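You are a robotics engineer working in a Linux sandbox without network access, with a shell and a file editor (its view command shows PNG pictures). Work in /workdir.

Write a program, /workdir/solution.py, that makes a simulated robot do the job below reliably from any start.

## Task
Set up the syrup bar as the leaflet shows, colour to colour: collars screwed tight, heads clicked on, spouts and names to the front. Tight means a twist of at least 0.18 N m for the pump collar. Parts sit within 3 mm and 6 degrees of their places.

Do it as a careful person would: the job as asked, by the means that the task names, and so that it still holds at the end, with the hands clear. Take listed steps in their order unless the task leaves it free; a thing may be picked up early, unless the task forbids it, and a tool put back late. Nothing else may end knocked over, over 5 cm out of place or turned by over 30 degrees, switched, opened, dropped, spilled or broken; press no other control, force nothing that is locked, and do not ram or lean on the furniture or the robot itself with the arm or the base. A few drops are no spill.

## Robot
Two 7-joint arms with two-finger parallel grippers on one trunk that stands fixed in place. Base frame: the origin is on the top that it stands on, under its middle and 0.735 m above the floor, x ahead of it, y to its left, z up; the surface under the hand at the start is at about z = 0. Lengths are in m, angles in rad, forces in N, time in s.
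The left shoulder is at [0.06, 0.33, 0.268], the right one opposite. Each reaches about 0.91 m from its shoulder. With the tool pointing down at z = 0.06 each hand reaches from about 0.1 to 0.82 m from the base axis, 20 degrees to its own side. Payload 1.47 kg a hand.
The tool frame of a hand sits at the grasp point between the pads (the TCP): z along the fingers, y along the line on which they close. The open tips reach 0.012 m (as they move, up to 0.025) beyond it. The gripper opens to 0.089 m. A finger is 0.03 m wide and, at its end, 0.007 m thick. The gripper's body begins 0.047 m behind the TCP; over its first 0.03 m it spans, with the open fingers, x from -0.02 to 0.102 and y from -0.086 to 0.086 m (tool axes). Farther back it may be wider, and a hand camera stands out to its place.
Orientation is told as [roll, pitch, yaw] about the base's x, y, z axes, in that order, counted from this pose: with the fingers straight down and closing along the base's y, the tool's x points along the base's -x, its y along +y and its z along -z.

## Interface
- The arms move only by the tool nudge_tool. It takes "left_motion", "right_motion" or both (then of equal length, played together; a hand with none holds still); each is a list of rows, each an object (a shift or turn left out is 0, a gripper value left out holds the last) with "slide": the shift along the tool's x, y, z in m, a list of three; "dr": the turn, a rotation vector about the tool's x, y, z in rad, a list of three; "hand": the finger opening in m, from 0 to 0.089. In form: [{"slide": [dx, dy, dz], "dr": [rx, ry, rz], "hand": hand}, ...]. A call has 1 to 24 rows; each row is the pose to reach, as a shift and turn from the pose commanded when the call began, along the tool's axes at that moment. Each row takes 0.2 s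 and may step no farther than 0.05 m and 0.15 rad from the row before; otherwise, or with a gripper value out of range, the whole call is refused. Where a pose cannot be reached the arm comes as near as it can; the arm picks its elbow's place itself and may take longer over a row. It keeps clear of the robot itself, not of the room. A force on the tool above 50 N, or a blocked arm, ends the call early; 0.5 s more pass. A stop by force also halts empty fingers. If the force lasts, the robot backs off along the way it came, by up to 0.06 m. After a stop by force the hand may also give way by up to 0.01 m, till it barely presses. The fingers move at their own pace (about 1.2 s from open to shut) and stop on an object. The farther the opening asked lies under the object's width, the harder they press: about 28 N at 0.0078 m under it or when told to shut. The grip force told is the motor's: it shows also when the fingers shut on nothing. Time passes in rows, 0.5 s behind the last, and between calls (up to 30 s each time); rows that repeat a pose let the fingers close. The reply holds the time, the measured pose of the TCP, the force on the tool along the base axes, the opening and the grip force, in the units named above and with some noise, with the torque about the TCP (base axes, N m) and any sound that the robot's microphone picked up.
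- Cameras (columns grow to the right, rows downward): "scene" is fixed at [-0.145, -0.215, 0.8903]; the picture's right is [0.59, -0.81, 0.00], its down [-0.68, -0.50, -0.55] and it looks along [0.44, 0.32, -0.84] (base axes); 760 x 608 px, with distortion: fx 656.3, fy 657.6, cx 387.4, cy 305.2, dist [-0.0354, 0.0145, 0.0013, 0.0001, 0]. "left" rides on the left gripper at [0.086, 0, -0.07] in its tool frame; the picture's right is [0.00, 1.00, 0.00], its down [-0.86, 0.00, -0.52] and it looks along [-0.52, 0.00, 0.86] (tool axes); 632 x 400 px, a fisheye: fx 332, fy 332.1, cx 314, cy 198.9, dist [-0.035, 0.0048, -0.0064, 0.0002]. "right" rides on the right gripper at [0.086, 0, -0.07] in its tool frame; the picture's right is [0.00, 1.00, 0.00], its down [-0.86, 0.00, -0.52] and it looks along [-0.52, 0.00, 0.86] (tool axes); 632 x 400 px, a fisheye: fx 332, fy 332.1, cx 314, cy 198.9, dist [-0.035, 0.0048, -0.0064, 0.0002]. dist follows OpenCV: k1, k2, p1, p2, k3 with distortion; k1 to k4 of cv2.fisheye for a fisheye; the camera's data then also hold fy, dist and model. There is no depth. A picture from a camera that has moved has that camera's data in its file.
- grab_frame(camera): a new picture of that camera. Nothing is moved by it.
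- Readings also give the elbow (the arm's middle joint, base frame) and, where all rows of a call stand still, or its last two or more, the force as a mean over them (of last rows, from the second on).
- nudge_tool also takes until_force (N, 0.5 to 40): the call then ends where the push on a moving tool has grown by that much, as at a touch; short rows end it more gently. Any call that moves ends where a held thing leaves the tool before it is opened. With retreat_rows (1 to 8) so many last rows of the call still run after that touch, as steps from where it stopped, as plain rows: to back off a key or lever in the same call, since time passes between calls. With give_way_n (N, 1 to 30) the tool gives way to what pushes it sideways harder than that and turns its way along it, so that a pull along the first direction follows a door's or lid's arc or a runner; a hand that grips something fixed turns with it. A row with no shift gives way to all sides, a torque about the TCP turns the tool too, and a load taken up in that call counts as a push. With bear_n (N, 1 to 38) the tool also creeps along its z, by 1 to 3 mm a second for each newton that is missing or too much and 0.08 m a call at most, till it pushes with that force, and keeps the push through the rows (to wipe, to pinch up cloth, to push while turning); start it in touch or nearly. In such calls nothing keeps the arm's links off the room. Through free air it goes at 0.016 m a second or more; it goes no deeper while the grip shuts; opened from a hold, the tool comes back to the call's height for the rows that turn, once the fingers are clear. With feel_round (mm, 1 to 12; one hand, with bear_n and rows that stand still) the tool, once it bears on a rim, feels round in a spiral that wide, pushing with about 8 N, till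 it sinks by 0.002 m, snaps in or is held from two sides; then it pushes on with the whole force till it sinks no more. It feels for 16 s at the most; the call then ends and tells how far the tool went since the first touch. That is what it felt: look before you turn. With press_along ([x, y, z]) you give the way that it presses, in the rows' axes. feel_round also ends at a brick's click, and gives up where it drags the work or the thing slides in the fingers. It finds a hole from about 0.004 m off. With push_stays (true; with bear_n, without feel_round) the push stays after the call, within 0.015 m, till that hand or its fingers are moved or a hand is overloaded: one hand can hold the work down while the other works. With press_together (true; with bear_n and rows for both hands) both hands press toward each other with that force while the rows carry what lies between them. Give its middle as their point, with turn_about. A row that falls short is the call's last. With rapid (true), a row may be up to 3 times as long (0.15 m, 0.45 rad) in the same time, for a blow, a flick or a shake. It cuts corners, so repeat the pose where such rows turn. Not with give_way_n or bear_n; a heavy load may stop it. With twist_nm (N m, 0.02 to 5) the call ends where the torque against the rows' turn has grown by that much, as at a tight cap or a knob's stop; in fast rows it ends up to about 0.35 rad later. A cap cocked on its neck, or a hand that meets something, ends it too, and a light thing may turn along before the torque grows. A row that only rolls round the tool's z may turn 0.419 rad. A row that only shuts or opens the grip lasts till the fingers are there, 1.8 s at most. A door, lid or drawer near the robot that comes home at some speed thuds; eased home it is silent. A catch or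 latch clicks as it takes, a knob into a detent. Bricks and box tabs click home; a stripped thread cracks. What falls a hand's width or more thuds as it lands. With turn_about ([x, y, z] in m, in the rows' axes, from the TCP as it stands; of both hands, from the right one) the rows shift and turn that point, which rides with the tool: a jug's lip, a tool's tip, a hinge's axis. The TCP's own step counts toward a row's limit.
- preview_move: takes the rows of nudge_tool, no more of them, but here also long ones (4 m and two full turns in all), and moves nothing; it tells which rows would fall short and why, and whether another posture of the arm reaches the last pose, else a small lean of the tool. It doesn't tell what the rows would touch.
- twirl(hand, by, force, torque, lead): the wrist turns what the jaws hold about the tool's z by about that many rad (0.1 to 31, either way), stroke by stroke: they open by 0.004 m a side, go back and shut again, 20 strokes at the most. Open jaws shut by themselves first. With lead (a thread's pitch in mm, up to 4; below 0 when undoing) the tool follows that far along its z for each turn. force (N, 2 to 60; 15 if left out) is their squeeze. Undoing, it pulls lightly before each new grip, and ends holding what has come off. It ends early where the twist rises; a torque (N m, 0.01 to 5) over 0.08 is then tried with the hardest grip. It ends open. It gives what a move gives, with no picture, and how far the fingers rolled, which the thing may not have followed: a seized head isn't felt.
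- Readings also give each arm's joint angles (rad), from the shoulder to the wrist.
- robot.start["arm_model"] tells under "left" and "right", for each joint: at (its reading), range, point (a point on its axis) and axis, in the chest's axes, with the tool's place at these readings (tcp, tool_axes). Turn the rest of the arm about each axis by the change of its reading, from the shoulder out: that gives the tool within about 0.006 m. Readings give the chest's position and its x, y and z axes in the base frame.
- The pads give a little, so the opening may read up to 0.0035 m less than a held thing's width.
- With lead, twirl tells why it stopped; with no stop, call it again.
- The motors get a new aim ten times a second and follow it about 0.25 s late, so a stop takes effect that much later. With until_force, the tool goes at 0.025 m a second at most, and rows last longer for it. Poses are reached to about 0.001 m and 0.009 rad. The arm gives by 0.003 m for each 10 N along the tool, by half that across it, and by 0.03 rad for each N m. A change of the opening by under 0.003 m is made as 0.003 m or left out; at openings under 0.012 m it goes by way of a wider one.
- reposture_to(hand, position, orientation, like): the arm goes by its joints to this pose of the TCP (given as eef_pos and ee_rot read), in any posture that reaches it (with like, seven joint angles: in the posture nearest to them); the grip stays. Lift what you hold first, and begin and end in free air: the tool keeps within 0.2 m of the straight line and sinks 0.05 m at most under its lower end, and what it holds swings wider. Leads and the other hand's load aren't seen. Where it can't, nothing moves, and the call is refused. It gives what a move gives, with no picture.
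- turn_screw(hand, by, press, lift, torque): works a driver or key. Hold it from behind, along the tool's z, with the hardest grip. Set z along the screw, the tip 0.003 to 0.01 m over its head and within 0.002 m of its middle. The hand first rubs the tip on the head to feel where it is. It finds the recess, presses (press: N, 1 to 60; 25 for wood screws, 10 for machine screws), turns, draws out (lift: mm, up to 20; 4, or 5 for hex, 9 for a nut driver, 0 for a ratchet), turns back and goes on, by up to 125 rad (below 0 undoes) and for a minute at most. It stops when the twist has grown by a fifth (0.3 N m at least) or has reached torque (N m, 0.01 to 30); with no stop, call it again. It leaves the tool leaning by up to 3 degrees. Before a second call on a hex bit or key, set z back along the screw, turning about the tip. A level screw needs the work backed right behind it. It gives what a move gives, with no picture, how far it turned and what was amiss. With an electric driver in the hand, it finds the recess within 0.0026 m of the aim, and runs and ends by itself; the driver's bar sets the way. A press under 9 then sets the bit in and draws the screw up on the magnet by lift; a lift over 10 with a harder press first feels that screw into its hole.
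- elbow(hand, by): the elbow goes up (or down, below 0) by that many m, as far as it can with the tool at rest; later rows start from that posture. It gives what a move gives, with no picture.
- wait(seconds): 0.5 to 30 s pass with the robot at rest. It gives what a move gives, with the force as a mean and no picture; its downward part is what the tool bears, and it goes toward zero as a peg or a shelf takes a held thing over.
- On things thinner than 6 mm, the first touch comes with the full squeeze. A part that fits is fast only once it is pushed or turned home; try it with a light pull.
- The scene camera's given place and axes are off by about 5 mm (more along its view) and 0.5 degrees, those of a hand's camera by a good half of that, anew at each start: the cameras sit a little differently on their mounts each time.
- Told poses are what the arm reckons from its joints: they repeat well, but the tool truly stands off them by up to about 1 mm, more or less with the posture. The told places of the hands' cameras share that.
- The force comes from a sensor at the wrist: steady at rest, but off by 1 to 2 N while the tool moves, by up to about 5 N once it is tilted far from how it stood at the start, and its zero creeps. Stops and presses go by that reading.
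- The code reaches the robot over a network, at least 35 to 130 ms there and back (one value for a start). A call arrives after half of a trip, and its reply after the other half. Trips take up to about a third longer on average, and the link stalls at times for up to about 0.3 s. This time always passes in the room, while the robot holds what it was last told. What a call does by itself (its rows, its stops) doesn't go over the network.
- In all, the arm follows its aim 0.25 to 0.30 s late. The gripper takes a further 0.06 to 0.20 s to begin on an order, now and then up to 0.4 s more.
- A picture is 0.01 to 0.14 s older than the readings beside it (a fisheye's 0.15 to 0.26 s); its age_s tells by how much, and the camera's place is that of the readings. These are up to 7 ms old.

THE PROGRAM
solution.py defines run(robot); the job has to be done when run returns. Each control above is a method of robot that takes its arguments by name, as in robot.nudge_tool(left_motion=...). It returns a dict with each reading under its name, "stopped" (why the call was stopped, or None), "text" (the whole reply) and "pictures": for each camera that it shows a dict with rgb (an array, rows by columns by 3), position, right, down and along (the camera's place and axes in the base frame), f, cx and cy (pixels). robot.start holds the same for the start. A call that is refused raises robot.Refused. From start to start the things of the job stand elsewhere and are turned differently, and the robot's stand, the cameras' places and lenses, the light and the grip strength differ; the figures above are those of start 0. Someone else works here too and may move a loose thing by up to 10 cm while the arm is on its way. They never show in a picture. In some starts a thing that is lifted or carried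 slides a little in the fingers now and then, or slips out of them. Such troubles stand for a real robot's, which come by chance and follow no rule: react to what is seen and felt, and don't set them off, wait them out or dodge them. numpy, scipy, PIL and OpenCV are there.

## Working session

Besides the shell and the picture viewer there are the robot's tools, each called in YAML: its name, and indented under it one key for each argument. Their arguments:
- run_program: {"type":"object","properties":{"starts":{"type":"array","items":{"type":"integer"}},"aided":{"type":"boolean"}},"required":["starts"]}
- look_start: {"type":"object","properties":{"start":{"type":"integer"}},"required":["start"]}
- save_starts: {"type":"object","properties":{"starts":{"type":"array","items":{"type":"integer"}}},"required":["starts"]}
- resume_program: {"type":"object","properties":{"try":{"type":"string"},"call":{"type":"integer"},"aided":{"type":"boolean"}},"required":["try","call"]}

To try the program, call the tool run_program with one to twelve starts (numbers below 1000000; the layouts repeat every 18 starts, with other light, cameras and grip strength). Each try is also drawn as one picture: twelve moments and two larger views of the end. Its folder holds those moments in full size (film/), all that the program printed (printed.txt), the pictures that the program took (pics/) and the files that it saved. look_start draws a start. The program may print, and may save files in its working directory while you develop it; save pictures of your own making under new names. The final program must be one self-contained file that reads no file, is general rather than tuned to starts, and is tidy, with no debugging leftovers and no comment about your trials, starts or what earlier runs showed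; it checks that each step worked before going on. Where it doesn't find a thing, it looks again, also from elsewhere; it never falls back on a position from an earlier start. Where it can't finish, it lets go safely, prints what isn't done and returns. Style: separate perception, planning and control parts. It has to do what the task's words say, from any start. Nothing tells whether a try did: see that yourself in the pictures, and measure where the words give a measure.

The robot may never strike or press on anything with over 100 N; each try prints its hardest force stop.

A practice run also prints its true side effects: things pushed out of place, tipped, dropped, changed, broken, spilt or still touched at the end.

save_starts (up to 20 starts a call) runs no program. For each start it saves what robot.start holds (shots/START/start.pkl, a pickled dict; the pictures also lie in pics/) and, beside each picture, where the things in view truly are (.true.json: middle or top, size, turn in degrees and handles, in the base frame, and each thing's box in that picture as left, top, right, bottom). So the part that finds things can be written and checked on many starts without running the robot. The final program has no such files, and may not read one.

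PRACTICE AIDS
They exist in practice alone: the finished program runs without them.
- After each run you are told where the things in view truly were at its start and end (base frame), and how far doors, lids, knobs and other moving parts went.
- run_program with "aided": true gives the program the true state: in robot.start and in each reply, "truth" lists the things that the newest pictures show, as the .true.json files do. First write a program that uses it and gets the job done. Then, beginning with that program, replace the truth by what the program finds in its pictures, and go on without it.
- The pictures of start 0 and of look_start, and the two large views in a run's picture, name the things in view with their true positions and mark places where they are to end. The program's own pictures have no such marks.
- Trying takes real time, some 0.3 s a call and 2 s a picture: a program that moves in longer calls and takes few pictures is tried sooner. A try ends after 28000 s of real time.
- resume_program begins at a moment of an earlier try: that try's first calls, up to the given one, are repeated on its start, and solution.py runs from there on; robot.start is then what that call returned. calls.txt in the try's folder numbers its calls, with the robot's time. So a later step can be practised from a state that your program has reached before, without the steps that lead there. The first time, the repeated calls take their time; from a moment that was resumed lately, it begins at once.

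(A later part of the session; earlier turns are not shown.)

run_program:
  starts: [232,233,234,235,236,237,238,239,240,241,244,245]

```text
start 232: the program ran to its end; ended at 1213 s after 647 calls; force stops 0; side effects: none; picture: runs/042_start232/film.png
truly, at the start (base frame, m): syrup caddy middle [0.347, 0.164, 0.02], turned -88.0 degrees; yellow syrup bottle middle [0.318, 0.468, 0.061], turned -37.0 degrees; yellow syrup pump middle [0.428, 0.349, 0.088], turned -120.0 degrees; yellow name card middle [0.428, -0.123, 0.028], turned -103.0 degrees; red syrup bottle middle [0.233, 0.477, 0.061], turned -43.0 degrees; red syrup pump middle [0.491, 0.456, 0.088], turned -120.0 degrees; red name card middle [0.41, -0.202, 0.028], turned -103.0 degrees; green syrup bottle middle [0.205, 0.201, 0.061], turned -159.0 degrees; green syrup pump middle [0.46, 0.402, 0.088], turned -120.0 degrees; green name card middle [0.445, -0.045, 0.028], turned -103.0 degrees; pump collar middle [0.163, 0.014, 0.009], turned -69.0 degrees; yellow pump head middle [0.293, -0.159, 0.012], turned -75.0 degrees; pump collar middle [0.17, -0.052, 0.009], turned -10.0 degrees; red pump head middle [0.331, -0.031, 0.012], turned -115.0 degrees; pump collar middle [0.214, -0.192, 0.009], turned -121.0 degrees; green pump head middle [0.235, -0.073, 0.012], turned -119.0 degrees
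truly, at the end (base frame, m): syrup caddy middle [0.347, 0.164, 0.02], turned -88.0 degrees; yellow syrup bottle middle [0.363, 0.244, 0.075], turned -89.0 degrees; yellow syrup pump middle [0.363, 0.244, 0.104], turned -70.0 degrees; yellow name card middle [0.306, 0.242, 0.047], turned -88.0 degrees; red syrup bottle middle [0.365, 0.164, 0.075], turned -177.0 degrees; red syrup pump middle [0.366, 0.164, 0.104], turned 125.0 degrees; red name card middle [0.31, 0.163, 0.047], turned -89.0 degrees; green syrup bottle middle [0.368, 0.083, 0.075], turned -177.0 degrees; green syrup pump middle [0.368, 0.084, 0.104], turned 151.0 degrees; green name card middle [0.311, 0.082, 0.047], turned -88.0 degrees; pump collar middle [0.368, 0.083, 0.132], turned -78.0 degrees; yellow pump head middle [0.347, 0.244, 0.18], turned -89.0 degrees; pump collar middle [0.363, 0.244, 0.132], turned 16.0 degrees; red pump head middle [0.35, 0.163, 0.18], turned -89.0 degrees; pump collar middle [0.365, 0.164, 0.132], turned -97.0 degrees; green pump head middle [0.352, 0.083, 0.181], turned -88.0 degrees
Trouble: the green bottle seems to have slipped in the fingers
Trouble: the green bottle seems to have slipped in the fingers
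Trouble: the green pump seems to have slipped in the fingers
Trouble: the yellow pump seems to have slipped in the fingers
Trouble: the red pump seems to have slipped in the fingers
Trouble: the red card seems to have slipped in the fingers
The syrup bar is set up.

start 233: the program ran to its end; ended at 2260 s after 1313 calls; force stops 0; side effects: none; picture: runs/042_start233/film.png
truly, at the start (base frame, m): syrup caddy middle [0.313, 0.19, 0.02], turned 173.0 degrees; yellow syrup bottle middle [0.156, 0.506, 0.061], turned 29.0 degrees; yellow syrup pump middle [0.386, 0.464, 0.088], turned -86.0 degrees; yellow name card middle [0.435, -0.099, 0.028], turned -85.0 degrees; red syrup bottle middle [0.564, 0.444, 0.061], turned -3.0 degrees; red syrup pump middle [0.377, 0.588, 0.088], turned -86.0 degrees; red name card middle [0.443, -0.179, 0.028], turned -85.0 degrees; green syrup bottle middle [0.397, 0.316, 0.061], turned 96.0 degrees; green syrup pump middle [0.382, 0.526, 0.088], turned -86.0 degrees; green name card middle [0.428, -0.02, 0.028], turned -85.0 degrees; pump collar middle [0.222, 0.046, 0.009], turned 155.0 degrees; yellow pump head middle [0.277, -0.029, 0.012], turned -111.0 degrees; pump collar middle [0.133, 0.025, 0.009], turned 173.0 degrees; red pump head middle [0.414, 0.061, 0.012], turned -107.0 degrees; pump collar middle [0.183, -0.074, 0.009], turned -73.0 degrees; green pump head middle [0.3, 0.036, 0.012], turned -103.0 degrees
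truly, at the end (base frame, m): syrup caddy middle [0.314, 0.189, 0.02], turned 162.0 degrees; yellow syrup bottle middle [0.384, 0.147, 0.075], turned 73.0 degrees; yellow syrup pump middle [0.385, 0.147, 0.104], turned -72.0 degrees; yellow name card middle [0.401, 0.199, 0.047], turned 162.0 degrees; red syrup bottle middle [0.308, 0.172, 0.075], turned -106.0 degrees; red syrup pump middle [0.308, 0.171, 0.104], turned -127.0 degrees; red name card middle [0.326, 0.224, 0.047], turned 162.0 degrees; green syrup bottle middle [0.233, 0.197, 0.075], turned -18.0 degrees; green syrup pump middle [0.233, 0.197, 0.104], turned -101.0 degrees; green name card middle [0.185, 0.342, 0.002], turned 112.0 degrees; pump collar middle [0.233, 0.197, 0.132], turned 168.0 degrees; yellow pump head middle [0.39, 0.162, 0.181], turned 161.0 degrees; pump collar middle [0.384, 0.147, 0.132], turned 143.0 degrees; red pump head middle [0.313, 0.187, 0.18], turned 163.0 degrees; pump collar middle [0.308, 0.172, 0.132], turned -17.0 degrees; green pump head middle [0.238, 0.212, 0.181], turned 163.0 degrees
Trouble: the left hand did not get through: stopped in row 7 (left hand): the held thing left the tool; the commanded pose is now the measured one
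Trouble: the yellow bottle seems to have slipped in the fingers
Trouble: the green bottle seems to have slipped in the fingers
Trouble: the yellow pump seems to have slipped in the fingers
Trouble: the left hand did not get through: stopped in row 4 (left hand): the held thing left the tool; the commanded pose is now the measured one
Trouble: the green card seems to have slipped in the fingers
Trouble: the green card seems to have slipped in the fingers
Trouble: the left arm was stopped: stopped (left hand): the held thing left the tool; the commanded pose is now the measured one
Trouble: out of sight or reach: green card
Trouble: out of sight or reach: green card
Trouble: out of sight or reach: green card
Trouble: out of sight or reach: green card
Trouble: out of sight or reach: green card
Trouble: out of sight or reach: green card
Trouble: out of sight or reach: green card
Trouble: out of sight or reach: green card
Trouble: out of sight or reach: green card
Giving up: the next part could not be fitted
Not done: green card

start 234: the program ran to its end; ended at 1200 s after 578 calls; force stops 0; side effects: none; picture: runs/042_start234/film.png
truly, at the start (base frame, m): syrup caddy middle [0.276, 0.207, 0.02], turned 170.0 degrees; yellow syrup bottle middle [0.182, 0.338, 0.061], turned 73.0 degrees; yellow syrup pump middle [0.493, 0.362, 0.088], turned -88.0 degrees; yellow name card middle [0.436, -0.086, 0.028], turned -86.0 degrees; red syrup bottle middle [0.255, 0.513, 0.061], turned 59.0 degrees; red syrup pump middle [0.489, 0.486, 0.088], turned -88.0 degrees; red name card middle [0.441, -0.166, 0.028], turned -86.0 degrees; green syrup bottle middle [0.32, 0.335, 0.061], turned 160.0 degrees; green syrup pump middle [0.491, 0.424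, 0.088], turned -88.0 degrees; green name card middle [0.431, -0.006, 0.028], turned -86.0 degrees; pump collar middle [0.238, 0.072, 0.009], turned -92.0 degrees; yellow pump head middle [0.338, -0.161, 0.012], turned -68.0 degrees; pump collar middle [0.173, -0.076, 0.009], turned 101.0 degrees; red pump head middle [0.354, 0.066, 0.012], turned 37.0 degrees; pump collar middle [0.205, -0.183, 0.009], turned -81.0 degrees; green pump head middle [0.314, -0.033, 0.012], turned -76.0 degrees
truly, at the end (base frame, m): syrup caddy middle [0.315, 0.206, 0.02], turned 169.0 degrees; yellow syrup bottle middle [0.39, 0.174, 0.075], turned 80.0 degrees; yellow syrup pump middle [0.39, 0.173, 0.104], turned -101.0 degrees; yellow name card middle [0.4, 0.229, 0.047], turned 170.0 degrees; red syrup bottle middle [0.312, 0.188, 0.075], turned -9.0 degrees; red syrup pump middle [0.312, 0.188, 0.104], turned -156.0 degrees; red name card middle [0.321, 0.242, 0.047], turned 169.0 degrees; green syrup bottle middle [0.233, 0.202, 0.075], turned 171.0 degrees; green syrup pump middle [0.234, 0.202, 0.104], turned -96.0 degrees; green name card middle [0.243, 0.258, 0.047], turned 168.0 degrees; pump collar middle [0.39, 0.174, 0.132], turned -46.0 degrees; yellow pump head middle [0.393, 0.188, 0.18], turned 170.0 degrees; pump collar middle [0.312, 0.188, 0.132], turned 114.0 degrees; red pump head middle [0.314, 0.203, 0.18], turned 170.0 degrees; pump collar middle [0.233, 0.202, 0.132], turned -69.0 degrees; green pump head middle [0.236, 0.218, 0.18], turned 170.0 degrees
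The syrup bar is set up.

start 235: the program ran to its end; ended at 1452 s after 742 calls; force stops 0; side effects: none; picture: runs/042_start235/film.png
truly, at the start (base frame, m): syrup caddy middle [0.326, 0.101, 0.02], turned -90.0 degrees; yellow syrup bottle middle [0.203, 0.105, 0.061], turned 69.0 degrees; yellow syrup pump middle [0.436, 0.286, 0.088], turned -93.0 degrees; yellow name card middle [0.448, -0.2, 0.028], turned -88.0 degrees; red syrup bottle middle [0.302, 0.54, 0.061], turned -64.0 degrees; red syrup pump middle [0.442, 0.409, 0.088], turned -93.0 degrees; red name card middle [0.451, -0.28, 0.028], turned -88.0 degrees; green syrup bottle middle [0.174, 0.267, 0.061], turned -148.0 degrees; green syrup pump middle [0.439, 0.348, 0.088], turned -93.0 degrees; green name card middle [0.445, -0.12, 0.028], turned -88.0 degrees; pump collar middle [0.136, -0.044, 0.009], turned 57.0 degrees; yellow pump head middle [0.238, -0.156, 0.012], turned -43.0 degrees; pump collar middle [0.127, -0.144, 0.009], turned -92.0 degrees; red pump head middle [0.215, -0.086, 0.012], turned -115.0 degrees; pump collar middle [0.145, -0.246, 0.009], turned -105.0 degrees; green pump head middle [0.362, -0.191, 0.012], turned -81.0 degrees
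truly, at the end (base frame, m): syrup caddy middle [0.326, 0.101, 0.02], turned -90.0 degrees; yellow syrup bottle middle [0.345, 0.181, 0.075], turned 0.0 degrees; yellow syrup pump middle [0.345, 0.18, 0.104], turned 167.0 degrees; yellow name card middle [0.287, 0.18, 0.047], turned -90.0 degrees; red syrup bottle middle [0.344, 0.101, 0.075], turned -88.0 degrees; red syrup pump middle [0.344, 0.102, 0.104], turned -123.0 degrees; red name card middle [0.288, 0.101, 0.047], turned -90.0 degrees; green syrup bottle middle [0.345, 0.022, 0.075], turned -179.0 degrees; green syrup pump middle [0.345, 0.021, 0.104], turned -160.0 degrees; green name card middle [0.29, 0.022, 0.047], turned -90.0 degrees; pump collar middle [0.344, 0.101, 0.132], turned 30.0 degrees; yellow pump head middle [0.329, 0.18, 0.181], turned -90.0 degrees; pump collar middle [0.345, 0.022, 0.132], turned -68.0 degrees; red pump head middle [0.329, 0.102, 0.18], turned -90.0 degrees; pump collar middle [0.345, 0.181, 0.132], turned -180.0 degrees; green pump head middle [0.329, 0.021, 0.18], turned -89.0 degrees
Trouble: the yellow pump seems to have slipped in the fingers
Trouble: the yellow pump seems to have slipped in the fingers
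Trouble: the left hand did not get through: stopped in row 6 (left hand): the held thing left the tool; the commanded pose is now the measured one
Trouble: the spout of the red head is not to the front
Trouble: the red card seems to have slipped in the fingers
The syrup bar is set up.

start 236: the program ran to its end; ended at 1355 s after 705 calls; force stops 0; side effects: none; picture: runs/042_start236/film.png
truly, at the start (base frame, m): syrup caddy middle [0.338, 0.053, 0.02], turned -177.0 degrees; yellow syrup bottle middle [0.155, 0.143, 0.061], turned 3.0 degrees; yellow syrup pump middle [0.293, 0.206, 0.088], turned -57.0 degrees; yellow name card middle [0.465, -0.197, 0.028], turned -91.0 degrees; red syrup bottle middle [0.273, 0.535, 0.061], turned -171.0 degrees; red syrup pump middle [0.225, 0.31, 0.088], turned -57.0 degrees; red name card middle [0.463, -0.277, 0.028], turned -91.0 degrees; green syrup bottle middle [0.142, 0.018, 0.061], turned -22.0 degrees; green syrup pump middle [0.259, 0.258, 0.088], turned -57.0 degrees; green name card middle [0.467, -0.117, 0.028], turned -91.0 degrees; pump collar middle [0.169, -0.054, 0.009], turned -76.0 degrees; yellow pump head middle [0.345, -0.265, 0.012], turned 36.0 degrees; pump collar middle [0.239, -0.087, 0.009], turned -91.0 degrees; red pump head middle [0.315, -0.061, 0.012], turned -85.0 degrees; pump collar middle [0.164, -0.158, 0.009], turned -84.0 degrees; green pump head middle [0.316, -0.183, 0.012], turned -82.0 degrees
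truly, at the end (base frame, m): syrup caddy middle [0.338, 0.053, 0.02], turned -177.0 degrees; yellow syrup bottle middle [0.419, 0.039, 0.075], turned -87.0 degrees; yellow syrup pump middle [0.419, 0.039, 0.104], turned -144.0 degrees; yellow name card middle [0.416, 0.095, 0.047], turned -177.0 degrees; red syrup bottle middle [0.339, 0.035, 0.075], turned 94.0 degrees; red syrup pump middle [0.339, 0.035, 0.104], turned -171.0 degrees; red name card middle [0.337, 0.09, 0.047], turned -177.0 degrees; green syrup bottle middle [0.259, 0.032, 0.075], turned -177.0 degrees; green syrup pump middle [0.26, 0.032, 0.104], turned -140.0 degrees; green name card middle [0.257, 0.088, 0.047], turned -177.0 degrees; pump collar middle [0.339, 0.035, 0.132], turned -82.0 degrees; yellow pump head middle [0.418, 0.055, 0.18], turned -178.0 degrees; pump collar middle [0.419, 0.039, 0.132], turned -68.0 degrees; red pump head middle [0.338, 0.051, 0.18], turned -176.0 degrees; pump collar middle [0.259, 0.032, 0.132], turned -56.0 degrees; green pump head middle [0.259, 0.047, 0.18], turned -177.0 degrees
Trouble: the green bottle seems to have slipped in the fingers
Trouble: the yellow pump seems to have slipped in the fingers
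Trouble: the yellow pump seems to have slipped in the fingers
Trouble: the green pump seems to have slipped in the fingers
Trouble: the red pump seems to have slipped in the fingers
Trouble: the yellow head does not sit well
The syrup bar is set up.

start 237: the program ran to its end; ended at 1053 s after 530 calls; force stops 0; side effects: none; picture: runs/042_start237/film.png
truly, at the start (base frame, m): syrup caddy middle [0.417, 0.164, 0.02], turned -82.0 degrees; yellow syrup bottle middle [0.196, 0.308, 0.061], turned -9.0 degrees; yellow syrup pump middle [0.401, 0.359, 0.088], turned -110.0 degrees; yellow name card middle [0.423, -0.155, 0.028], turned -96.0 degrees; red syrup bottle middle [0.278, 0.513, 0.061], turned -34.0 degrees; red syrup pump middle [0.444, 0.476, 0.088], turned -110.0 degrees; red name card middle [0.415, -0.234, 0.028], turned -96.0 degrees; green syrup bottle middle [0.211, 0.151, 0.061], turned 81.0 degrees; green syrup pump middle [0.423, 0.418, 0.088], turned -110.0 degrees; green name card middle [0.432, -0.075, 0.028], turned -96.0 degrees; pump collar middle [0.243, 0.016, 0.009], turned -16.0 degrees; yellow pump head middle [0.28, -0.096, 0.012], turned -21.0 degrees; pump collar middle [0.17, -0.027, 0.009], turned 99.0 degrees; red pump head middle [0.331, -0.029, 0.012], turned -108.0 degrees; pump collar middle [0.16, -0.149, 0.009], turned -104.0 degrees; green pump head middle [0.351, -0.103, 0.012], turned -82.0 degrees
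truly, at the end (base frame, m): syrup caddy middle [0.417, 0.164, 0.02], turned -82.0 degrees; yellow syrup bottle middle [0.424, 0.246, 0.075], turned -81.0 degrees; yellow syrup pump middle [0.425, 0.246, 0.104], turned -130.0 degrees; yellow name card middle [0.367, 0.237, 0.047], turned -82.0 degrees; red syrup bottle middle [0.436, 0.166, 0.075], turned -82.0 degrees; red syrup pump middle [0.436, 0.166, 0.104], turned -160.0 degrees; red name card middle [0.38, 0.159, 0.047], turned -82.0 degrees; green syrup bottle middle [0.447, 0.087, 0.075], turned 10.0 degrees; green syrup pump middle [0.447, 0.087, 0.104], turned -100.0 degrees; green name card middle [0.391, 0.079, 0.047], turned -82.0 degrees; pump collar middle [0.447, 0.087, 0.132], turned 10.0 degrees; yellow pump head middle [0.409, 0.244, 0.18], turned -82.0 degrees; pump collar middle [0.424, 0.246, 0.132], turned 128.0 degrees; red pump head middle [0.42, 0.164, 0.18], turned -82.0 degrees; pump collar middle [0.436, 0.166, 0.132], turned -47.0 degrees; green pump head middle [0.431, 0.085, 0.18], turned -82.0 degrees
The syrup bar is set up.

start 238: the program ran to its end; ended at 1194 s after 630 calls; force stops 1, the hardest at 50 N; side effects: none; picture: runs/042_start238/film.png
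truly, at the start (base frame, m): syrup caddy middle [0.285, 0.177, 0.02], turned -132.0 degrees; yellow syrup bottle middle [0.422, 0.602, 0.061], turned 156.0 degrees; yellow syrup pump middle [0.409, 0.351, 0.088], turned -88.0 degrees; yellow name card middle [0.447, -0.113, 0.028], turned -105.0 degrees; red syrup bottle middle [0.619, 0.404, 0.061], turned -95.0 degrees; red syrup pump middle [0.404, 0.475, 0.088], turned -88.0 degrees; red name card middle [0.427, -0.19, 0.028], turned -105.0 degrees; green syrup bottle middle [0.189, 0.397, 0.061], turned -146.0 degrees; green syrup pump middle [0.406, 0.413, 0.088], turned -88.0 degrees; green name card middle [0.467, -0.035, 0.028], turned -105.0 degrees; pump collar middle [0.244, -0.021, 0.009], turned 81.0 degrees; yellow pump head middle [0.301, -0.204, 0.012], turned -92.0 degrees; pump collar middle [0.163, -0.042, 0.009], turned 33.0 degrees; red pump head middle [0.315, -0.035, 0.012], turned -98.0 degrees; pump collar middle [0.18, -0.113, 0.009], turned -60.0 degrees; green pump head middle [0.348, -0.12, 0.012], turned -60.0 degrees
truly, at the end (base frame, m): syrup caddy middle [0.302, 0.141, 0.02], turned -119.0 degrees; yellow syrup bottle middle [0.357, 0.203, 0.075], turned 62.0 degrees; yellow syrup pump middle [0.358, 0.203, 0.104], turned -113.0 degrees; yellow name card middle [0.307, 0.23, 0.047], turned -119.0 degrees; red syrup bottle middle [0.319, 0.132, 0.075], turned 63.0 degrees; red syrup pump middle [0.319, 0.132, 0.104], turned 162.0 degrees; red name card middle [0.268, 0.16, 0.047], turned -119.0 degrees; green syrup bottle middle [0.28, 0.063, 0.075], turned 63.0 degrees; green syrup pump middle [0.28, 0.063, 0.104], turned -113.0 degrees; green name card middle [0.23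, 0.09, 0.047], turned -119.0 degrees; pump collar middle [0.28, 0.063, 0.132], turned 102.0 degrees; yellow pump head middle [0.344, 0.211, 0.179], turned -120.0 degrees; pump collar middle [0.319, 0.132, 0.132], turned 55.0 degrees; red pump head middle [0.305, 0.14, 0.18], turned -119.0 degrees; pump collar middle [0.357, 0.203, 0.132], turned -35.0 degrees; green pump head middle [0.266, 0.07, 0.18], turned -119.0 degrees
Trouble: the red pump seems to have slipped in the fingers
Trouble: the green pump seems to have slipped in the fingers
The syrup bar is set up.

start 239: the program ran to its end; ended at 1438 s after 705 calls; force stops 0; side effects: none; picture: runs/042_start239/film.png
truly, at the start (base frame, m): syrup caddy middle [0.262, 0.148, 0.02], turned 169.0 degrees; yellow syrup bottle middle [0.266, 0.473, 0.061], turned -173.0 degrees; yellow syrup pump middle [0.401, 0.292, 0.088], turned -64.0 degrees; yellow name card middle [0.474, -0.219, 0.028], turned -111.0 degrees; red syrup bottle middle [0.383, 0.509, 0.061], turned 25.0 degrees; red syrup pump middle [0.348, 0.404, 0.088], turned -64.0 degrees; red name card middle [0.445, -0.293, 0.028], turned -111.0 degrees; green syrup bottle middle [0.163, -0.051, 0.061], turned -8.0 degrees; green syrup pump middle [0.375, 0.348, 0.088], turned -64.0 degrees; green name card middle [0.503, -0.144, 0.028], turned -111.0 degrees; pump collar middle [0.312, -0.097, 0.009], turned -99.0 degrees; yellow pump head middle [0.284, -0.236, 0.012], turned -80.0 degrees; pump collar middle [0.172, -0.143, 0.009], turned -40.0 degrees; red pump head middle [0.382, -0.011, 0.012], turned 177.0 degrees; pump collar middle [0.17, -0.221, 0.009], turned -125.0 degrees; green pump head middle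 [0.292, -0.165, 0.012], turned -94.0 degrees
truly, at the end (base frame, m): syrup caddy middle [0.265, 0.147, 0.02], turned 147.0 degrees; yellow syrup bottle middle [0.322, 0.088, 0.075], turned 148.0 degrees; yellow syrup pump middle [0.323, 0.087, 0.104], turned -158.0 degrees; yellow name card middle [0.352, 0.134, 0.047], turned 147.0 degrees; red syrup bottle middle [0.255, 0.132, 0.075], turned -33.0 degrees; red syrup pump middle [0.254, 0.132, 0.104], turned -101.0 degrees; red name card middle [0.286, 0.179, 0.047], turned 147.0 degrees; green syrup bottle middle [0.188, 0.175, 0.075], turned 59.0 degrees; green syrup pump middle [0.188, 0.175, 0.104], turned -122.0 degrees; green name card middle [0.219, 0.222, 0.047], turned 147.0 degrees; pump collar middle [0.255, 0.132, 0.132], turned -84.0 degrees; yellow pump head middle [0.331, 0.101, 0.18], turned 147.0 degrees; pump collar middle [0.322, 0.088, 0.132], turned 7.0 degrees; red pump head middle [0.263, 0.145, 0.18], turned 147.0 degrees; pump collar middle [0.188, 0.175, 0.132], turned 139.0 degrees; green pump head middle [0.197, 0.188, 0.18], turned 146.0 degrees
Trouble: the yellow pump seems to have slipped in the fingers
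Trouble: not where it was: red head
Trouble: the yellow card seems to have slipped in the fingers
The syrup bar is set up.

start 240: the program ran to its end; ended at 1128 s after 592 calls; force stops 0; side effects: none; picture: runs/042_start240/film.png
truly, at the start (base frame, m): syrup caddy middle [0.386, 0.176, 0.02], turned -86.0 degrees; yellow syrup bottle middle [0.214, 0.212, 0.061], turned -67.0 degrees; yellow syrup pump middle [0.469, 0.396, 0.088], turned -99.0 degrees; yellow name card middle [0.44, -0.103, 0.028], turned -97.0 degrees; red syrup bottle middle [0.37, 0.649, 0.061], turned 130.0 degrees; red syrup pump middle [0.489, 0.518, 0.088], turned -99.0 degrees; red name card middle [0.43, -0.182, 0.028], turned -97.0 degrees; green syrup bottle middle [0.23, 0.094, 0.061], turned 8.0 degrees; green syrup pump middle [0.479, 0.457, 0.088], turned -99.0 degrees; green name card middle [0.45, -0.023, 0.028], turned -97.0 degrees; pump collar middle [0.214, 0.019, 0.009], turned -99.0 degrees; yellow pump head middle [0.256, -0.125, 0.012], turned -86.0 degrees; pump collar middle [0.216, -0.062, 0.009], turned -76.0 degrees; red pump head middle [0.354, -0.007, 0.012], turned -86.0 degrees; pump collar middle [0.271, -0.181, 0.009], turned 88.0 degrees; green pump head middle [0.299, -0.07, 0.012], turned -80.0 degrees
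truly, at the end (base frame, m): syrup caddy middle [0.386, 0.176, 0.02], turned -86.0 degrees; yellow syrup bottle middle [0.398, 0.258, 0.075], turned 95.0 degrees; yellow syrup pump middle [0.398, 0.258, 0.104], turned 174.0 degrees; yellow name card middle [0.341, 0.254, 0.047], turned -86.0 degrees; red syrup bottle middle [0.404, 0.178, 0.075], turned 6.0 degrees; red syrup pump middle [0.404, 0.177, 0.104], turned -95.0 degrees; red name card middle [0.347, 0.174, 0.047], turned -86.0 degrees; green syrup bottle middle [0.411, 0.098, 0.075], turned 5.0 degrees; green syrup pump middle [0.411, 0.098, 0.104], turned 178.0 degrees; green name card middle [0.354, 0.094, 0.047], turned -86.0 degrees; pump collar middle [0.398, 0.258, 0.132], turned -76.0 degrees; yellow pump head middle [0.382, 0.257, 0.181], turned -86.0 degrees; pump collar middle [0.404, 0.178, 0.132], turned -49.0 degrees; red pump head middle [0.388, 0.176, 0.18], turned -85.0 degrees; pump collar middle [0.411, 0.098, 0.132], turned 112.0 degrees; green pump head middle [0.395, 0.097, 0.18], turned -85.0 degrees
Trouble: the green bottle seems to have slipped in the fingers
Trouble: the yellow pump seems to have slipped in the fingers
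Trouble: the yellow pump seems to have slipped in the fingers
Trouble: the red pump seems to have slipped in the fingers
The syrup bar is set up.

start 241: the program ran to its end; ended at 1411 s after 707 calls; force stops 0; side effects: none; picture: runs/042_start241/film.png
truly, at the start (base frame, m): syrup caddy middle [0.232, 0.178, 0.02], turned -172.0 degrees; yellow syrup bottle middle [0.068, 0.465, 0.061], turned 132.0 degrees; yellow syrup pump middle [0.403, 0.315, 0.088], turned -94.0 degrees; yellow name card middle [0.395, -0.065, 0.028], turned -91.0 degrees; red syrup bottle middle [0.277, 0.338, 0.061], turned -45.0 degrees; red syrup pump middle [0.412, 0.439, 0.088], turned -94.0 degrees; red name card middle [0.394, -0.145, 0.028], turned -91.0 degrees; green syrup bottle middle [0.349, 0.609, 0.061], turned -79.0 degrees; green syrup pump middle [0.408, 0.377, 0.088], turned -94.0 degrees; green name card middle [0.396, 0.015, 0.028], turned -91.0 degrees; pump collar middle [0.213, 0.052, 0.009], turned -113.0 degrees; yellow pump head middle [0.178, -0.181, 0.012], turned -89.0 degrees; pump collar middle [0.205, -0.044, 0.009], turned -80.0 degrees; red pump head middle [0.307, 0.013, 0.012], turned -107.0 degrees; pump collar middle [0.132, -0.044, 0.009], turned -79.0 degrees; green pump head middle [0.317, -0.125, 0.012], turned -108.0 degrees
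truly, at the end (base frame, m): syrup caddy middle [0.278, 0.175, 0.02], turned 145.0 degrees; yellow syrup bottle middle [0.334, 0.115, 0.075], turned -34.0 degrees; yellow syrup pump middle [0.334, 0.114, 0.104], turned 173.0 degrees; yellow name card middle [0.364, 0.16, 0.047], turned 145.0 degrees; red syrup bottle middle [0.267, 0.16, 0.075], turned -124.0 degrees; red syrup pump middle [0.267, 0.159, 0.104], turned 143.0 degrees; red name card middle [0.299, 0.205, 0.047], turned 145.0 degrees; green syrup bottle middle [0.202, 0.205, 0.075], turned 146.0 degrees; green syrup pump middle [0.202, 0.205, 0.104], turned 112.0 degrees; green name card middle [0.234, 0.252, 0.047], turned 145.0 degrees; pump collar middle [0.334, 0.115, 0.132], turned -96.0 degrees; yellow pump head middle [0.343, 0.127, 0.18], turned 145.0 degrees; pump collar middle [0.267, 0.16, 0.132], turned -8.0 degrees; red pump head middle [0.276, 0.172, 0.18], turned 145.0 degrees; pump collar middle [0.202, 0.205, 0.132], turned -60.0 degrees; green pump head middle [0.211, 0.218, 0.18], turned 147.0 degrees
Trouble: the yellow pump seems to have slipped in the fingers
Trouble: the red pump seems to have slipped in the fingers
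Trouble: the green pump seems to have slipped in the fingers
Trouble: not where it was: red collar
The syrup bar is set up.

start 244: the program ran to its end; ended at 1630 s after 870 calls; force stops 0; side effects: none; picture: runs/042_start244/film.png
truly, at the start (base frame, m): syrup caddy middle [0.328, 0.317, 0.02], turned 180.0 degrees; yellow syrup bottle middle [0.162, 0.457, 0.061], turned -175.0 degrees; yellow syrup pump middle [0.349, 0.431, 0.088], turned -99.0 degrees; yellow name card middle [0.467, -0.092, 0.028], turned -89.0 degrees; red syrup bottle middle [0.172, 0.629, 0.061], turned -72.0 degrees; red syrup pump middle [0.368, 0.553, 0.088], turned -99.0 degrees; red name card middle [0.469, -0.172, 0.028], turned -89.0 degrees; green syrup bottle middle [0.434, 0.134, 0.061], turned 50.0 degrees; green syrup pump middle [0.359, 0.492, 0.088], turned -99.0 degrees; green name card middle [0.466, -0.012, 0.028], turned -89.0 degrees; pump collar middle [0.162, 0.162, 0.009], turned -55.0 degrees; yellow pump head middle [0.272, -0.061, 0.012], turned 12.0 degrees; pump collar middle [0.236, 0.054, 0.009], turned -92.0 degrees; red pump head middle [0.348, 0.081, 0.012], turned -79.0 degrees; pump collar middle [0.181, -0.048, 0.009], turned -70.0 degrees; green pump head middle [0.346, 0.016, 0.012], turned -77.0 degrees
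truly, at the end (base frame, m): syrup caddy middle [0.328, 0.317, 0.02], turned 180.0 degrees; yellow syrup bottle middle [0.408, 0.299, 0.075], turned -180.0 degrees; yellow syrup pump middle [0.409, 0.298, 0.104], turned 172.0 degrees; yellow name card middle [0.408, 0.353, 0.047], turned 180.0 degrees; red syrup bottle middle [0.328, 0.299, 0.075], turned 0.0 degrees; red syrup pump middle [0.329, 0.3, 0.104], turned -130.0 degrees; red name card middle [0.328, 0.355, 0.047], turned 179.0 degrees; green syrup bottle middle [0.247, 0.3, 0.075], turned 0.0 degrees; green syrup pump middle [0.248, 0.3, 0.104], turned -97.0 degrees; green name card middle [0.248, 0.355, 0.047], turned 179.0 degrees; pump collar middle [0.408, 0.299, 0.132], turned -5.0 degrees; yellow pump head middle [0.409, 0.314, 0.18], turned 180.0 degrees; pump collar middle [0.247, 0.3, 0.132], turned -42.0 degrees; red pump head middle [0.329, 0.315, 0.18], turned -179.0 degrees; pump collar middle [0.328, 0.299, 0.132], turned -24.0 degrees; green pump head middle [0.247, 0.316, 0.18], turned -179.0 degrees
Trouble: the left hand did not get through: stopped in row 4 (left hand): the held thing left the tool; the commanded pose is now the measured one
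Trouble: the yellow pump seems to have slipped in the fingers
Trouble: the red card seems to have slipped in the fingers
Trouble: the green card seems to have slipped in the fingers
Trouble: the left arm was stopped: stopped (left hand): the held thing left the tool; the commanded pose is now the measured one
The syrup bar is set up.

start 245: the program ran to its end; ended at 1247 s after 635 calls; force stops 0; side effects: none; picture: runs/042_start245/film.png
truly, at the start (base frame, m): syrup caddy middle [0.293, 0.17, 0.02], turned 172.0 degrees; yellow syrup bottle middle [0.205, 0.355, 0.061], turned 58.0 degrees; yellow syrup pump middle [0.375, 0.333, 0.088], turned -83.0 degrees; yellow name card middle [0.437, -0.081, 0.028], turned -77.0 degrees; red syrup bottle middle [0.461, 0.46, 0.061], turned 98.0 degrees; red syrup pump middle [0.361, 0.456, 0.088], turned -83.0 degrees; red name card middle [0.454, -0.159, 0.028], turned -77.0 degrees; green syrup bottle middle [0.149, 0.543, 0.061], turned -122.0 degrees; green syrup pump middle [0.368, 0.394, 0.088], turned -83.0 degrees; green name card middle [0.419, -0.003, 0.028], turned -77.0 degrees; pump collar middle [0.256, 0.031, 0.009], turned 63.0 degrees; yellow pump head middle [0.337, -0.213, 0.012], turned -54.0 degrees; pump collar middle [0.14, -0.056, 0.009], turned -124.0 degrees; red pump head middle [0.27, -0.051, 0.012], turned -133.0 degrees; pump collar middle [0.229, -0.199, 0.009], turned -80.0 degrees; green pump head middle [0.354, -0.083, 0.012], turned -113.0 degrees
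truly, at the end (base frame, m): syrup caddy middle [0.295, 0.168, 0.02], turned 150.0 degrees; yellow syrup bottle middle [0.355, 0.112, 0.075], turned 60.0 degrees; yellow syrup pump middle [0.355, 0.111, 0.104], turned -171.0 degrees; yellow name card middle [0.383, 0.161, 0.047], turned 150.0 degrees; red syrup bottle middle [0.286, 0.152, 0.075], turned 60.0 degrees; red syrup pump middle [0.286, 0.152, 0.104], turned -141.0 degrees; red name card middle [0.314, 0.2, 0.047], turned 150.0 degrees; green syrup bottle middle [0.217, 0.192, 0.075], turned 150.0 degrees; green syrup pump middle [0.217, 0.192, 0.104], turned -85.0 degrees; green name card middle [0.246, 0.242, 0.047], turned 150.0 degrees; pump collar middle [0.217, 0.192, 0.132], turned 22.0 degrees; yellow pump head middle [0.363, 0.125, 0.18], turned 150.0 degrees; pump collar middle [0.355, 0.112, 0.132], turned -101.0 degrees; red pump head middle [0.294, 0.166, 0.18], turned 151.0 degrees; pump collar middle [0.286, 0.152, 0.132], turned -57.0 degrees; green pump head middle [0.225, 0.206, 0.18], turned 151.0 degrees
Trouble: the yellow pump seems to have slipped in the fingers
The syrup bar is set up.
```

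```bash
cd /workdir; ls runs/042_start233 | head; ls runs/042_start233/pics | wc -l; cat tries.py | head -30; tail -3 runs/042_start233/printed.txt; ls runs/042_start233/film
```

```text
calls.txt
film
film.png
pics
printed.txt
solution.py
586
import glob,re,sys,collections
C=collections.defaultdict(list)
for f in sorted(glob.glob(f'runs/{sys.argv[1]}_*/log.txt')):
    n=collections.defaultdict(list)
    for l in open(f):
        m=re.match(r' *\d+ p(\d+) +down (\S+) \w+ (\w+) (\w+)',l)
        if m: n[m[4],m[3]].append(float(m[2]))
    for (k,c),v in n.items(): C[k].append((len(v),f.split('/')[1],c,v))
for k,v in C.items():
    print(k,dict(collections.Counter(a[0] for a in v)))
    for a in v:
        if a[0]>1 and (k!='card' or sys.argv[2:]): print('   ',*a)
Trouble: out of sight or reach: green card
Giving up: the next part could not be fitted
Not done: green card
00_0s.png
01_50s.png
02_122s.png
03_210s.png
04_329s.png
05_453s.png
06_703s.png
07_1036s.png
08_1279s.png
09_1575s.png
10_1840s.png
11_2260s.png
```

View /workdir/runs/042_start233/film.png

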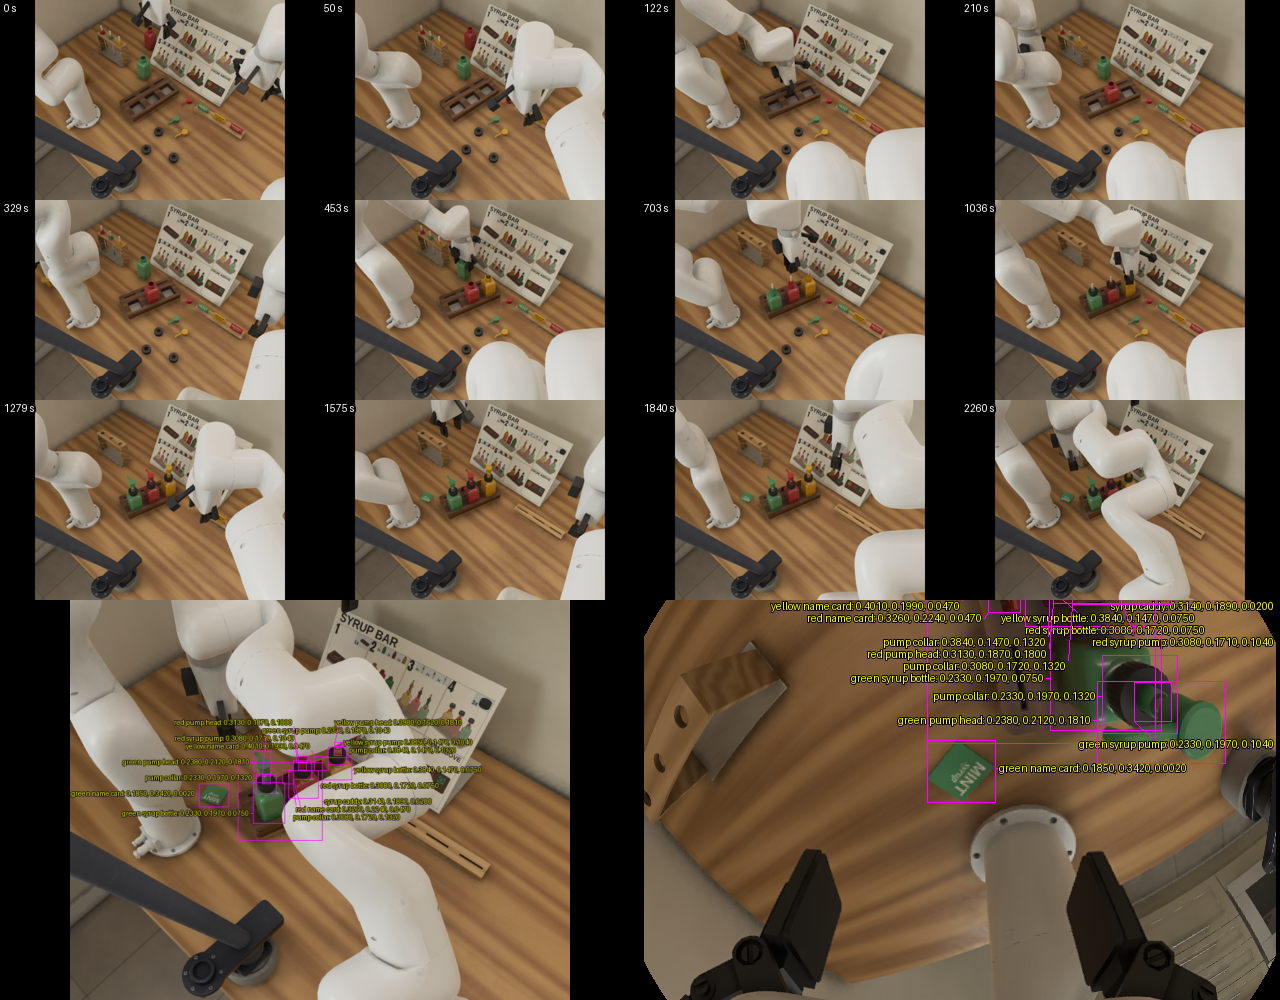

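```bash
cd /workdir && cat src/c_arm.py; cat uc.py; cat e19.py e24.py
```

```text
# ======================================================================================
# The robot's body: kinematics, and balls that cover it
# ======================================================================================

SIDES = ('left', 'right')
MIRROR = {'left': -1, 'right': 1}
SHOULDER = {'left': np.array([0.06, 0.33, 0.268]), 'right': np.array([0.06, -0.33, 0.268])}
LINK_STEPS = np.array([[0, 0, 0], [0, 0, 0], [0, 0, 0.293], [0.0525, 0, 0], [-0.0775, 0, 0.3425],
                       [0, 0, 0], [-0.076, 0, 0.097], [0, 0, 0.1498]])
JOINT_RANGE = np.array([[-3.054, -2.02, -3.054, -0.05, -3.054, -1.658, -3.054],
                        [3.054, 2.06, 3.054, 3.159, 3.054, 3.107, 3.054]])
JOINT_SPARE = np.array([[0.2, 0.05, 0.2, 0.65, 0.2, 0.1, 0.2], [0.2, 0.05, 0.2, 0.03, 0.2, 0.1, 0.2]])
TOOL = 8
WIDE_OPEN = 0.089
CAMERA_AXIS = np.array([-0.52, 0, 0.86])     # in the tool's frame

# link, x, y, z, radius
LINK_BALLS = np.array([
    (0, 0, 0, -.245, .06), (0, 0, 0, -.19, .055), (0, 0, 0, -.14, .052),
    (1, 0, 0, -.09, .05), (1, 0, 0, -.04, .05), (1, 0, 0, 0, .052), (1, 0, .035, 0, .052),
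    (2, 0, .08, 0, .056), (2, 0, .08, .06, .048), (2, 0, .06, .115, .052), (2, 0, 0, .125, .052),
    (2, 0, 0, .17, .05),
    (3, 0, 0, -.07, .05), (3, .005, 0, -.02, .05), (3, .0525, .005, 0, .05), (3, .0525, -.04, 0, .048),
    (4, 0, -.085, 0, .052), (4, -.03, -.085, .045, .045), (4, -.06, -.075, .085, .048),
    (4, -.0775, 0, .1, .05), (4, -.0775, -.03, .09, .05), (4, -.0775, 0, .16, .048),
    (5, 0, 0, -.14, .046), (5, 0, -.04, -.11, .03), (5, 0, -.075, -.075, .028), (5, 0, -.075, 0, .04),
    (5, 0, -.075, -.04, .03),
    (6, 0, -.025, 0, .042), (6, 0, .015, 0, .046), (6, -.076, 0, -.015, .046), (6, -.076, 0, .035, .044),
    (6, -.076, 0, .075, .042),
    (8, 0, 0, -.066, .023), (8, 0, 0, -.098, .031), (8, 0, .048, -.165, .012), (8, .055, 0, -.108, .012),
    *[(8, x, sign * y, z, radius) for sign in (-1, 1)
      for x, y, z, radius in ((0, .03, -.066, .023), (0, .022, -.098, .031), (0, .008, -.135, .04),
                              (-.043, .01, -.091, .016), (-.043, .01, -.108, .016), (.091, .006, -.083, .021))]])
MAST_BALLS = np.array([(0, 0, .025, .052), (.04, 0, .075, .035), (-.05, 0, .075, .035), (-.125, .01, .8, .075)]
                      + [(-.16 * t, 0, .09 + .63 * t, .028) for t in np.linspace(0, 1, 16)])
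FEET = np.array([(0, 0, 0, 0.06)] + [(*SHOULDER[side][:2], 0, 0.07) for side in SIDES])


def joint_turn(axis, angles):
    """Rotation matrices about y (axis 1) or z (axis 2)."""
    a, b = (2, 0) if axis == 1 else (0, 1)
    turn = np.zeros(np.shape(angles) + (3, 3))
    turn[..., axis, axis] = 1
    turn[..., a, a] = turn[..., b, b] = np.cos(angles)
    turn[..., b, a] = np.sin(angles)
    turn[..., a, b] = -turn[..., b, a]
    return turn


def link_frames(side, joints):
    """Origins and axes of the base, the seven links and the tool, for any array of postures."""
    joints = np.asarray(joints, float)
    origins = [np.broadcast_to(SHOULDER[side], joints.shape[:-1] + (3,))]
    axes = [np.broadcast_to(np.eye(3), joints.shape[:-1] + (3, 3))]
    for i in range(7):
        origins.append(origins[-1] + axes[-1] @ LINK_STEPS[i])
        axes.append(axes[-1] @ (joint_turn(1, joints[..., i]) if i % 2
                                else joint_turn(2, MIRROR[side] * joints[..., i])))
    origins.append(origins[-1] + axes[-1] @ LINK_STEPS[7])
    axes.append(axes[-1] * [-1, -1, 1])
    return np.stack(origins, -2), np.stack(axes, -3)


def tool_at(side, joints):
    origins, axes = link_frames(side, joints)
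    return pose_of(origins[TOOL], axes[TOOL])


def postures_for(side, tools):
    """Joint angles for tool poses, with the elbow up and in the arm's plane, and which of them are valid."""
    tools = np.asarray(tools)
    wrist = tools[:, :3, 3] - (LINK_STEPS[6, 2] + LINK_STEPS[7, 2]) * tools[:, :3, 2] - SHOULDER[side]
    heading, out, high = np.arctan2(wrist[:, 1], wrist[:, 0]), length(wrist[:, :2]) + LINK_STEPS[6, 0], wrist[:, 2]
    upper, fore = LINK_STEPS[2] + LINK_STEPS[3], LINK_STEPS[4]
    span = np.hypot(out, high)

    def lean(link, other, sign):
        cosine = (link @ link + span ** 2 - other @ other) / (2 * length(link) * span)
        return np.arctan2(out, high) + sign * np.arccos(np.clip(cosine, -1, 0.999)) - np.arctan2(link[0], link[2])

    shoulder, elbow, zero = lean(upper, fore, -1), lean(fore, upper, 1), 0 * span
    roll = heading - np.arctan2(tools[:, 0, 1], -tools[:, 1, 1])
    joints = np.column_stack([MIRROR[side] * heading, shoulder, zero, elbow - shoulder, zero, np.pi - elbow,
                              MIRROR[side] * roll])
    for _ in range(12):
        origins, axes = link_frames(side, joints)
        miss = np.hstack([tools[:, :3, 3] - origins[:, TOOL],
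                          turn_of(tools[:, :3, :3] @ axes[:, TOOL].transpose(0, 2, 1))])
        hinges = np.stack([axes[:, i + 1, :, 1] if i % 2 else MIRROR[side] * axes[:, i + 1, :, 2] * (i != 2)
                           for i in range(7)], 1)
        effect = np.dstack([np.cross(hinges, origins[:, TOOL:] - origins[:, 1:TOOL]), hinges])
        damped = effect.transpose(0, 2, 1) @ effect + 1e-5 * np.eye(6)
        step = (effect @ np.linalg.solve(damped, miss[..., None]))[..., 0]
        joints += step / np.maximum(1, np.abs(step).max(1, keepdims=True) / 0.4)
    joints[:, 6] = wrap(joints[:, 6])
    return joints, in_range(joints) & (length(miss) < 1e-3)


def in_range(joints):
    return np.all((joints > JOINT_RANGE[0] + JOINT_SPARE[0]) & (joints < JOINT_RANGE[1] - JOINT_SPARE[1]), axis=1)


def fingertip(gap):
    """How far the fingers reach beyond the tool's origin."""
    return np.interp(gap, [0, 0.037, 0.052, 0.07, WIDE_OPEN], [0.025, 0.0245, 0.0225, 0.0185, 0.012])


def finger_solids(gap):
    """The fingers and their knuckles in the tool's frame."""
    tip = fingertip(gap)
    return [block('finger', width, thick, tip - back, tip - front, (0, sign * (gap / 2 + inset + thick / 2)))
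            for sign in (-1, 1)
            for width, inset, thick, back, front in ((0.03, 0, 0.008, 0.045, 0), (0.02, 0.002, 0.013, 0.06, 0.022),
                                                     (0.024, 0.002, 0.032, 0.09, 0.052))]


def arm_balls(side, joints, extra=()):
    """Middles and radii of the balls that cover an arm, and of extra ones that ride on its tool."""
    balls = np.vstack([LINK_BALLS, *[(TOOL, *ball) for ball in extra]])
    balls[balls[:, 0] < TOOL, 2] *= MIRROR[side]
    origins, axes = link_frames(side, joints)
    links = balls[:, 0].astype(int)
    return origins[..., links, :] + (axes[..., links, :, :] @ balls[:, 1:4, None])[..., 0], balls[:, 4]


def body_solids(postures, gaps, camera):
    """The robot as solids with their poses, as far as it can hide things from a camera."""
    placed = [(disc(None, 2 * r, -r, r), pose_of(at)) for *at, r in MAST_BALLS]
    for side in SIDES:
        middles, radii = arm_balls(side, postures[side])
        placed += [(disc(None, 2 * r, -r, r), pose_of(at)) for at, r, link in zip(middles, radii, LINK_BALLS[:, 0])
                   if side != camera or link < 6]
        placed += [(solid, tool_at(side, postures[side])) for solid in finger_solids(gaps[side])]
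    return placed
"""collect unreachable cases: uc.py run:pic:colour:kind ..."""
from dv import *
import re
def scene_of(r):
    S=Scene()
    for t,u in zip(S.things,r['things']): t.pose=u[2]
    return S
def top(S,p,extra=(),R=.2,px=500):
    im=np.full((px,px,3),235,np.uint8); c=carry(p.pose,p.corners).mean(0)
    f=lambda P:np.round(np.c_[-(P[:,1]-c[1]),-(P[:,0]-c[0])]/R*px/2+px/2).astype(np.int32)
    col={'red':(0,0,220),'green':(0,160,0),'yellow':(0,190,220),'black':(0,0,0)}
    for t in S.things:
        if t.pose is None: continue
        for s in t.solids: cv2.polylines(im,[cv2.convexHull(f(carry(t.pose,s.corners)))],True,(255,0,255) if t is p else col.get(s.paint,(130,110,90)),2 if t is p else 1)
    for b in FEET: cv2.circle(im,tuple(f(b[None,:3])[0].tolist()),int(b[3]/R*px/2),(255,0,0),1)
    cv2.putText(im,f'{p} {(c*1000).round()} {np.degrees(tilt_of(p.pose)):.0f}',(5,15),0,.5,(0,0,0),1); cv2.rectangle(im,(0,0),(px-1,px-1),(0,0,0)); return im
def load_cases(f='cases.pkl'):
    for name,poses,i in pickle.load(open(f,'rb')) if os.path.exists(f) else []:
        S=Scene()
        for t,P in zip(S.things,poses): t.pose=P
        yield name,S,S.things[i]
if __name__=='__main__':
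    C=pickle.load(open('cases.pkl','rb')) if os.path.exists('cases.pkl') else []; ims=[]
    for a in sys.argv[1:]:
        run,n,col,kind=a.split(':'); n=int(n); R={r['n']:r for r in runviews(run)}; S=scene_of(R[n]); p=S.parts[kind][col]
        line=[l for l in open(f'runs/{run}/log.txt') if f' p{n} ' in l and f'found {col} {kind}' in l][0]
        L=open(f'runs/{run}/log.txt').read().split(line)[0]; spot=np.array(re.findall(rf'spot {col} {kind} \[(.*?)\]',L)[-1].split(),float)
        S.recognise(p,spot,[rv(R[k]) for k in (n-2,n-1,n)])
        C.append((a,[t.pose for t in S.things],S.things.index(p))); ims.append(top(S,p))
    pickle.dump(C,open('cases.pkl','wb')); mont(ims,'v/a.png',4,False,.8)
def toss(arm, rng, target):
    """opens the fingers on the way, as a slip-out would"""
    g=GRIPS[arm.hold.part.kind]; R=arm.pose[:3,:3]
    if rng.random()<.3:
        arm.go(raised(arm.pose,-rng.uniform(0,.12)*(arm.hold.part.kind!='pump')))
        v=UP*.025; w=rng.normal(size=3)*.03
    else:
        v=unit((target-arm.pose[:3,3])*np.array([1,1,0]))*rng.uniform(.005,.03)+UP*.008; w=unit(rng.normal(size=3))*rng.uniform(0,.11)
    rows=[{'slide':((k*v)@R).tolist(),'dr':(k*w).tolist(),**({'hand':g.opening} if k>=3 else {})} for k in range(1,6)]
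    arm.nudge(rows); arm.hold=None; arm.rest()
_toss=set(); _rng=None
def _picked(arm):
    p=arm.hold.part
    if p in _toss:
        _toss.discard(p); h=arm.hold; toss(arm,_rng,DBG.job.scene.caddy.pose[:3,3]); arm.grip(h.grip.squeeze); arm.hold=h; DBG.say('TOSSED',p); raise Trouble(f'tossed {p}')
DBG.picked=_picked
def _resume(self):
    global _rng
    _rng=np.random.default_rng(int(self.hands.robot.start['pictures']['left']['rgb'].sum())+SEED)
    for kind,chance in zip(KINDS,(.5,.6,.7,1,1)):
        if _rng.random()<chance: _toss.add(self.scene.parts[kind][_rng.choice(COLOURS)])
DBG.resume=_resume
_print=print
def print(*a):
    if 'slipped' not in str(a[0]): _print(*a)
```

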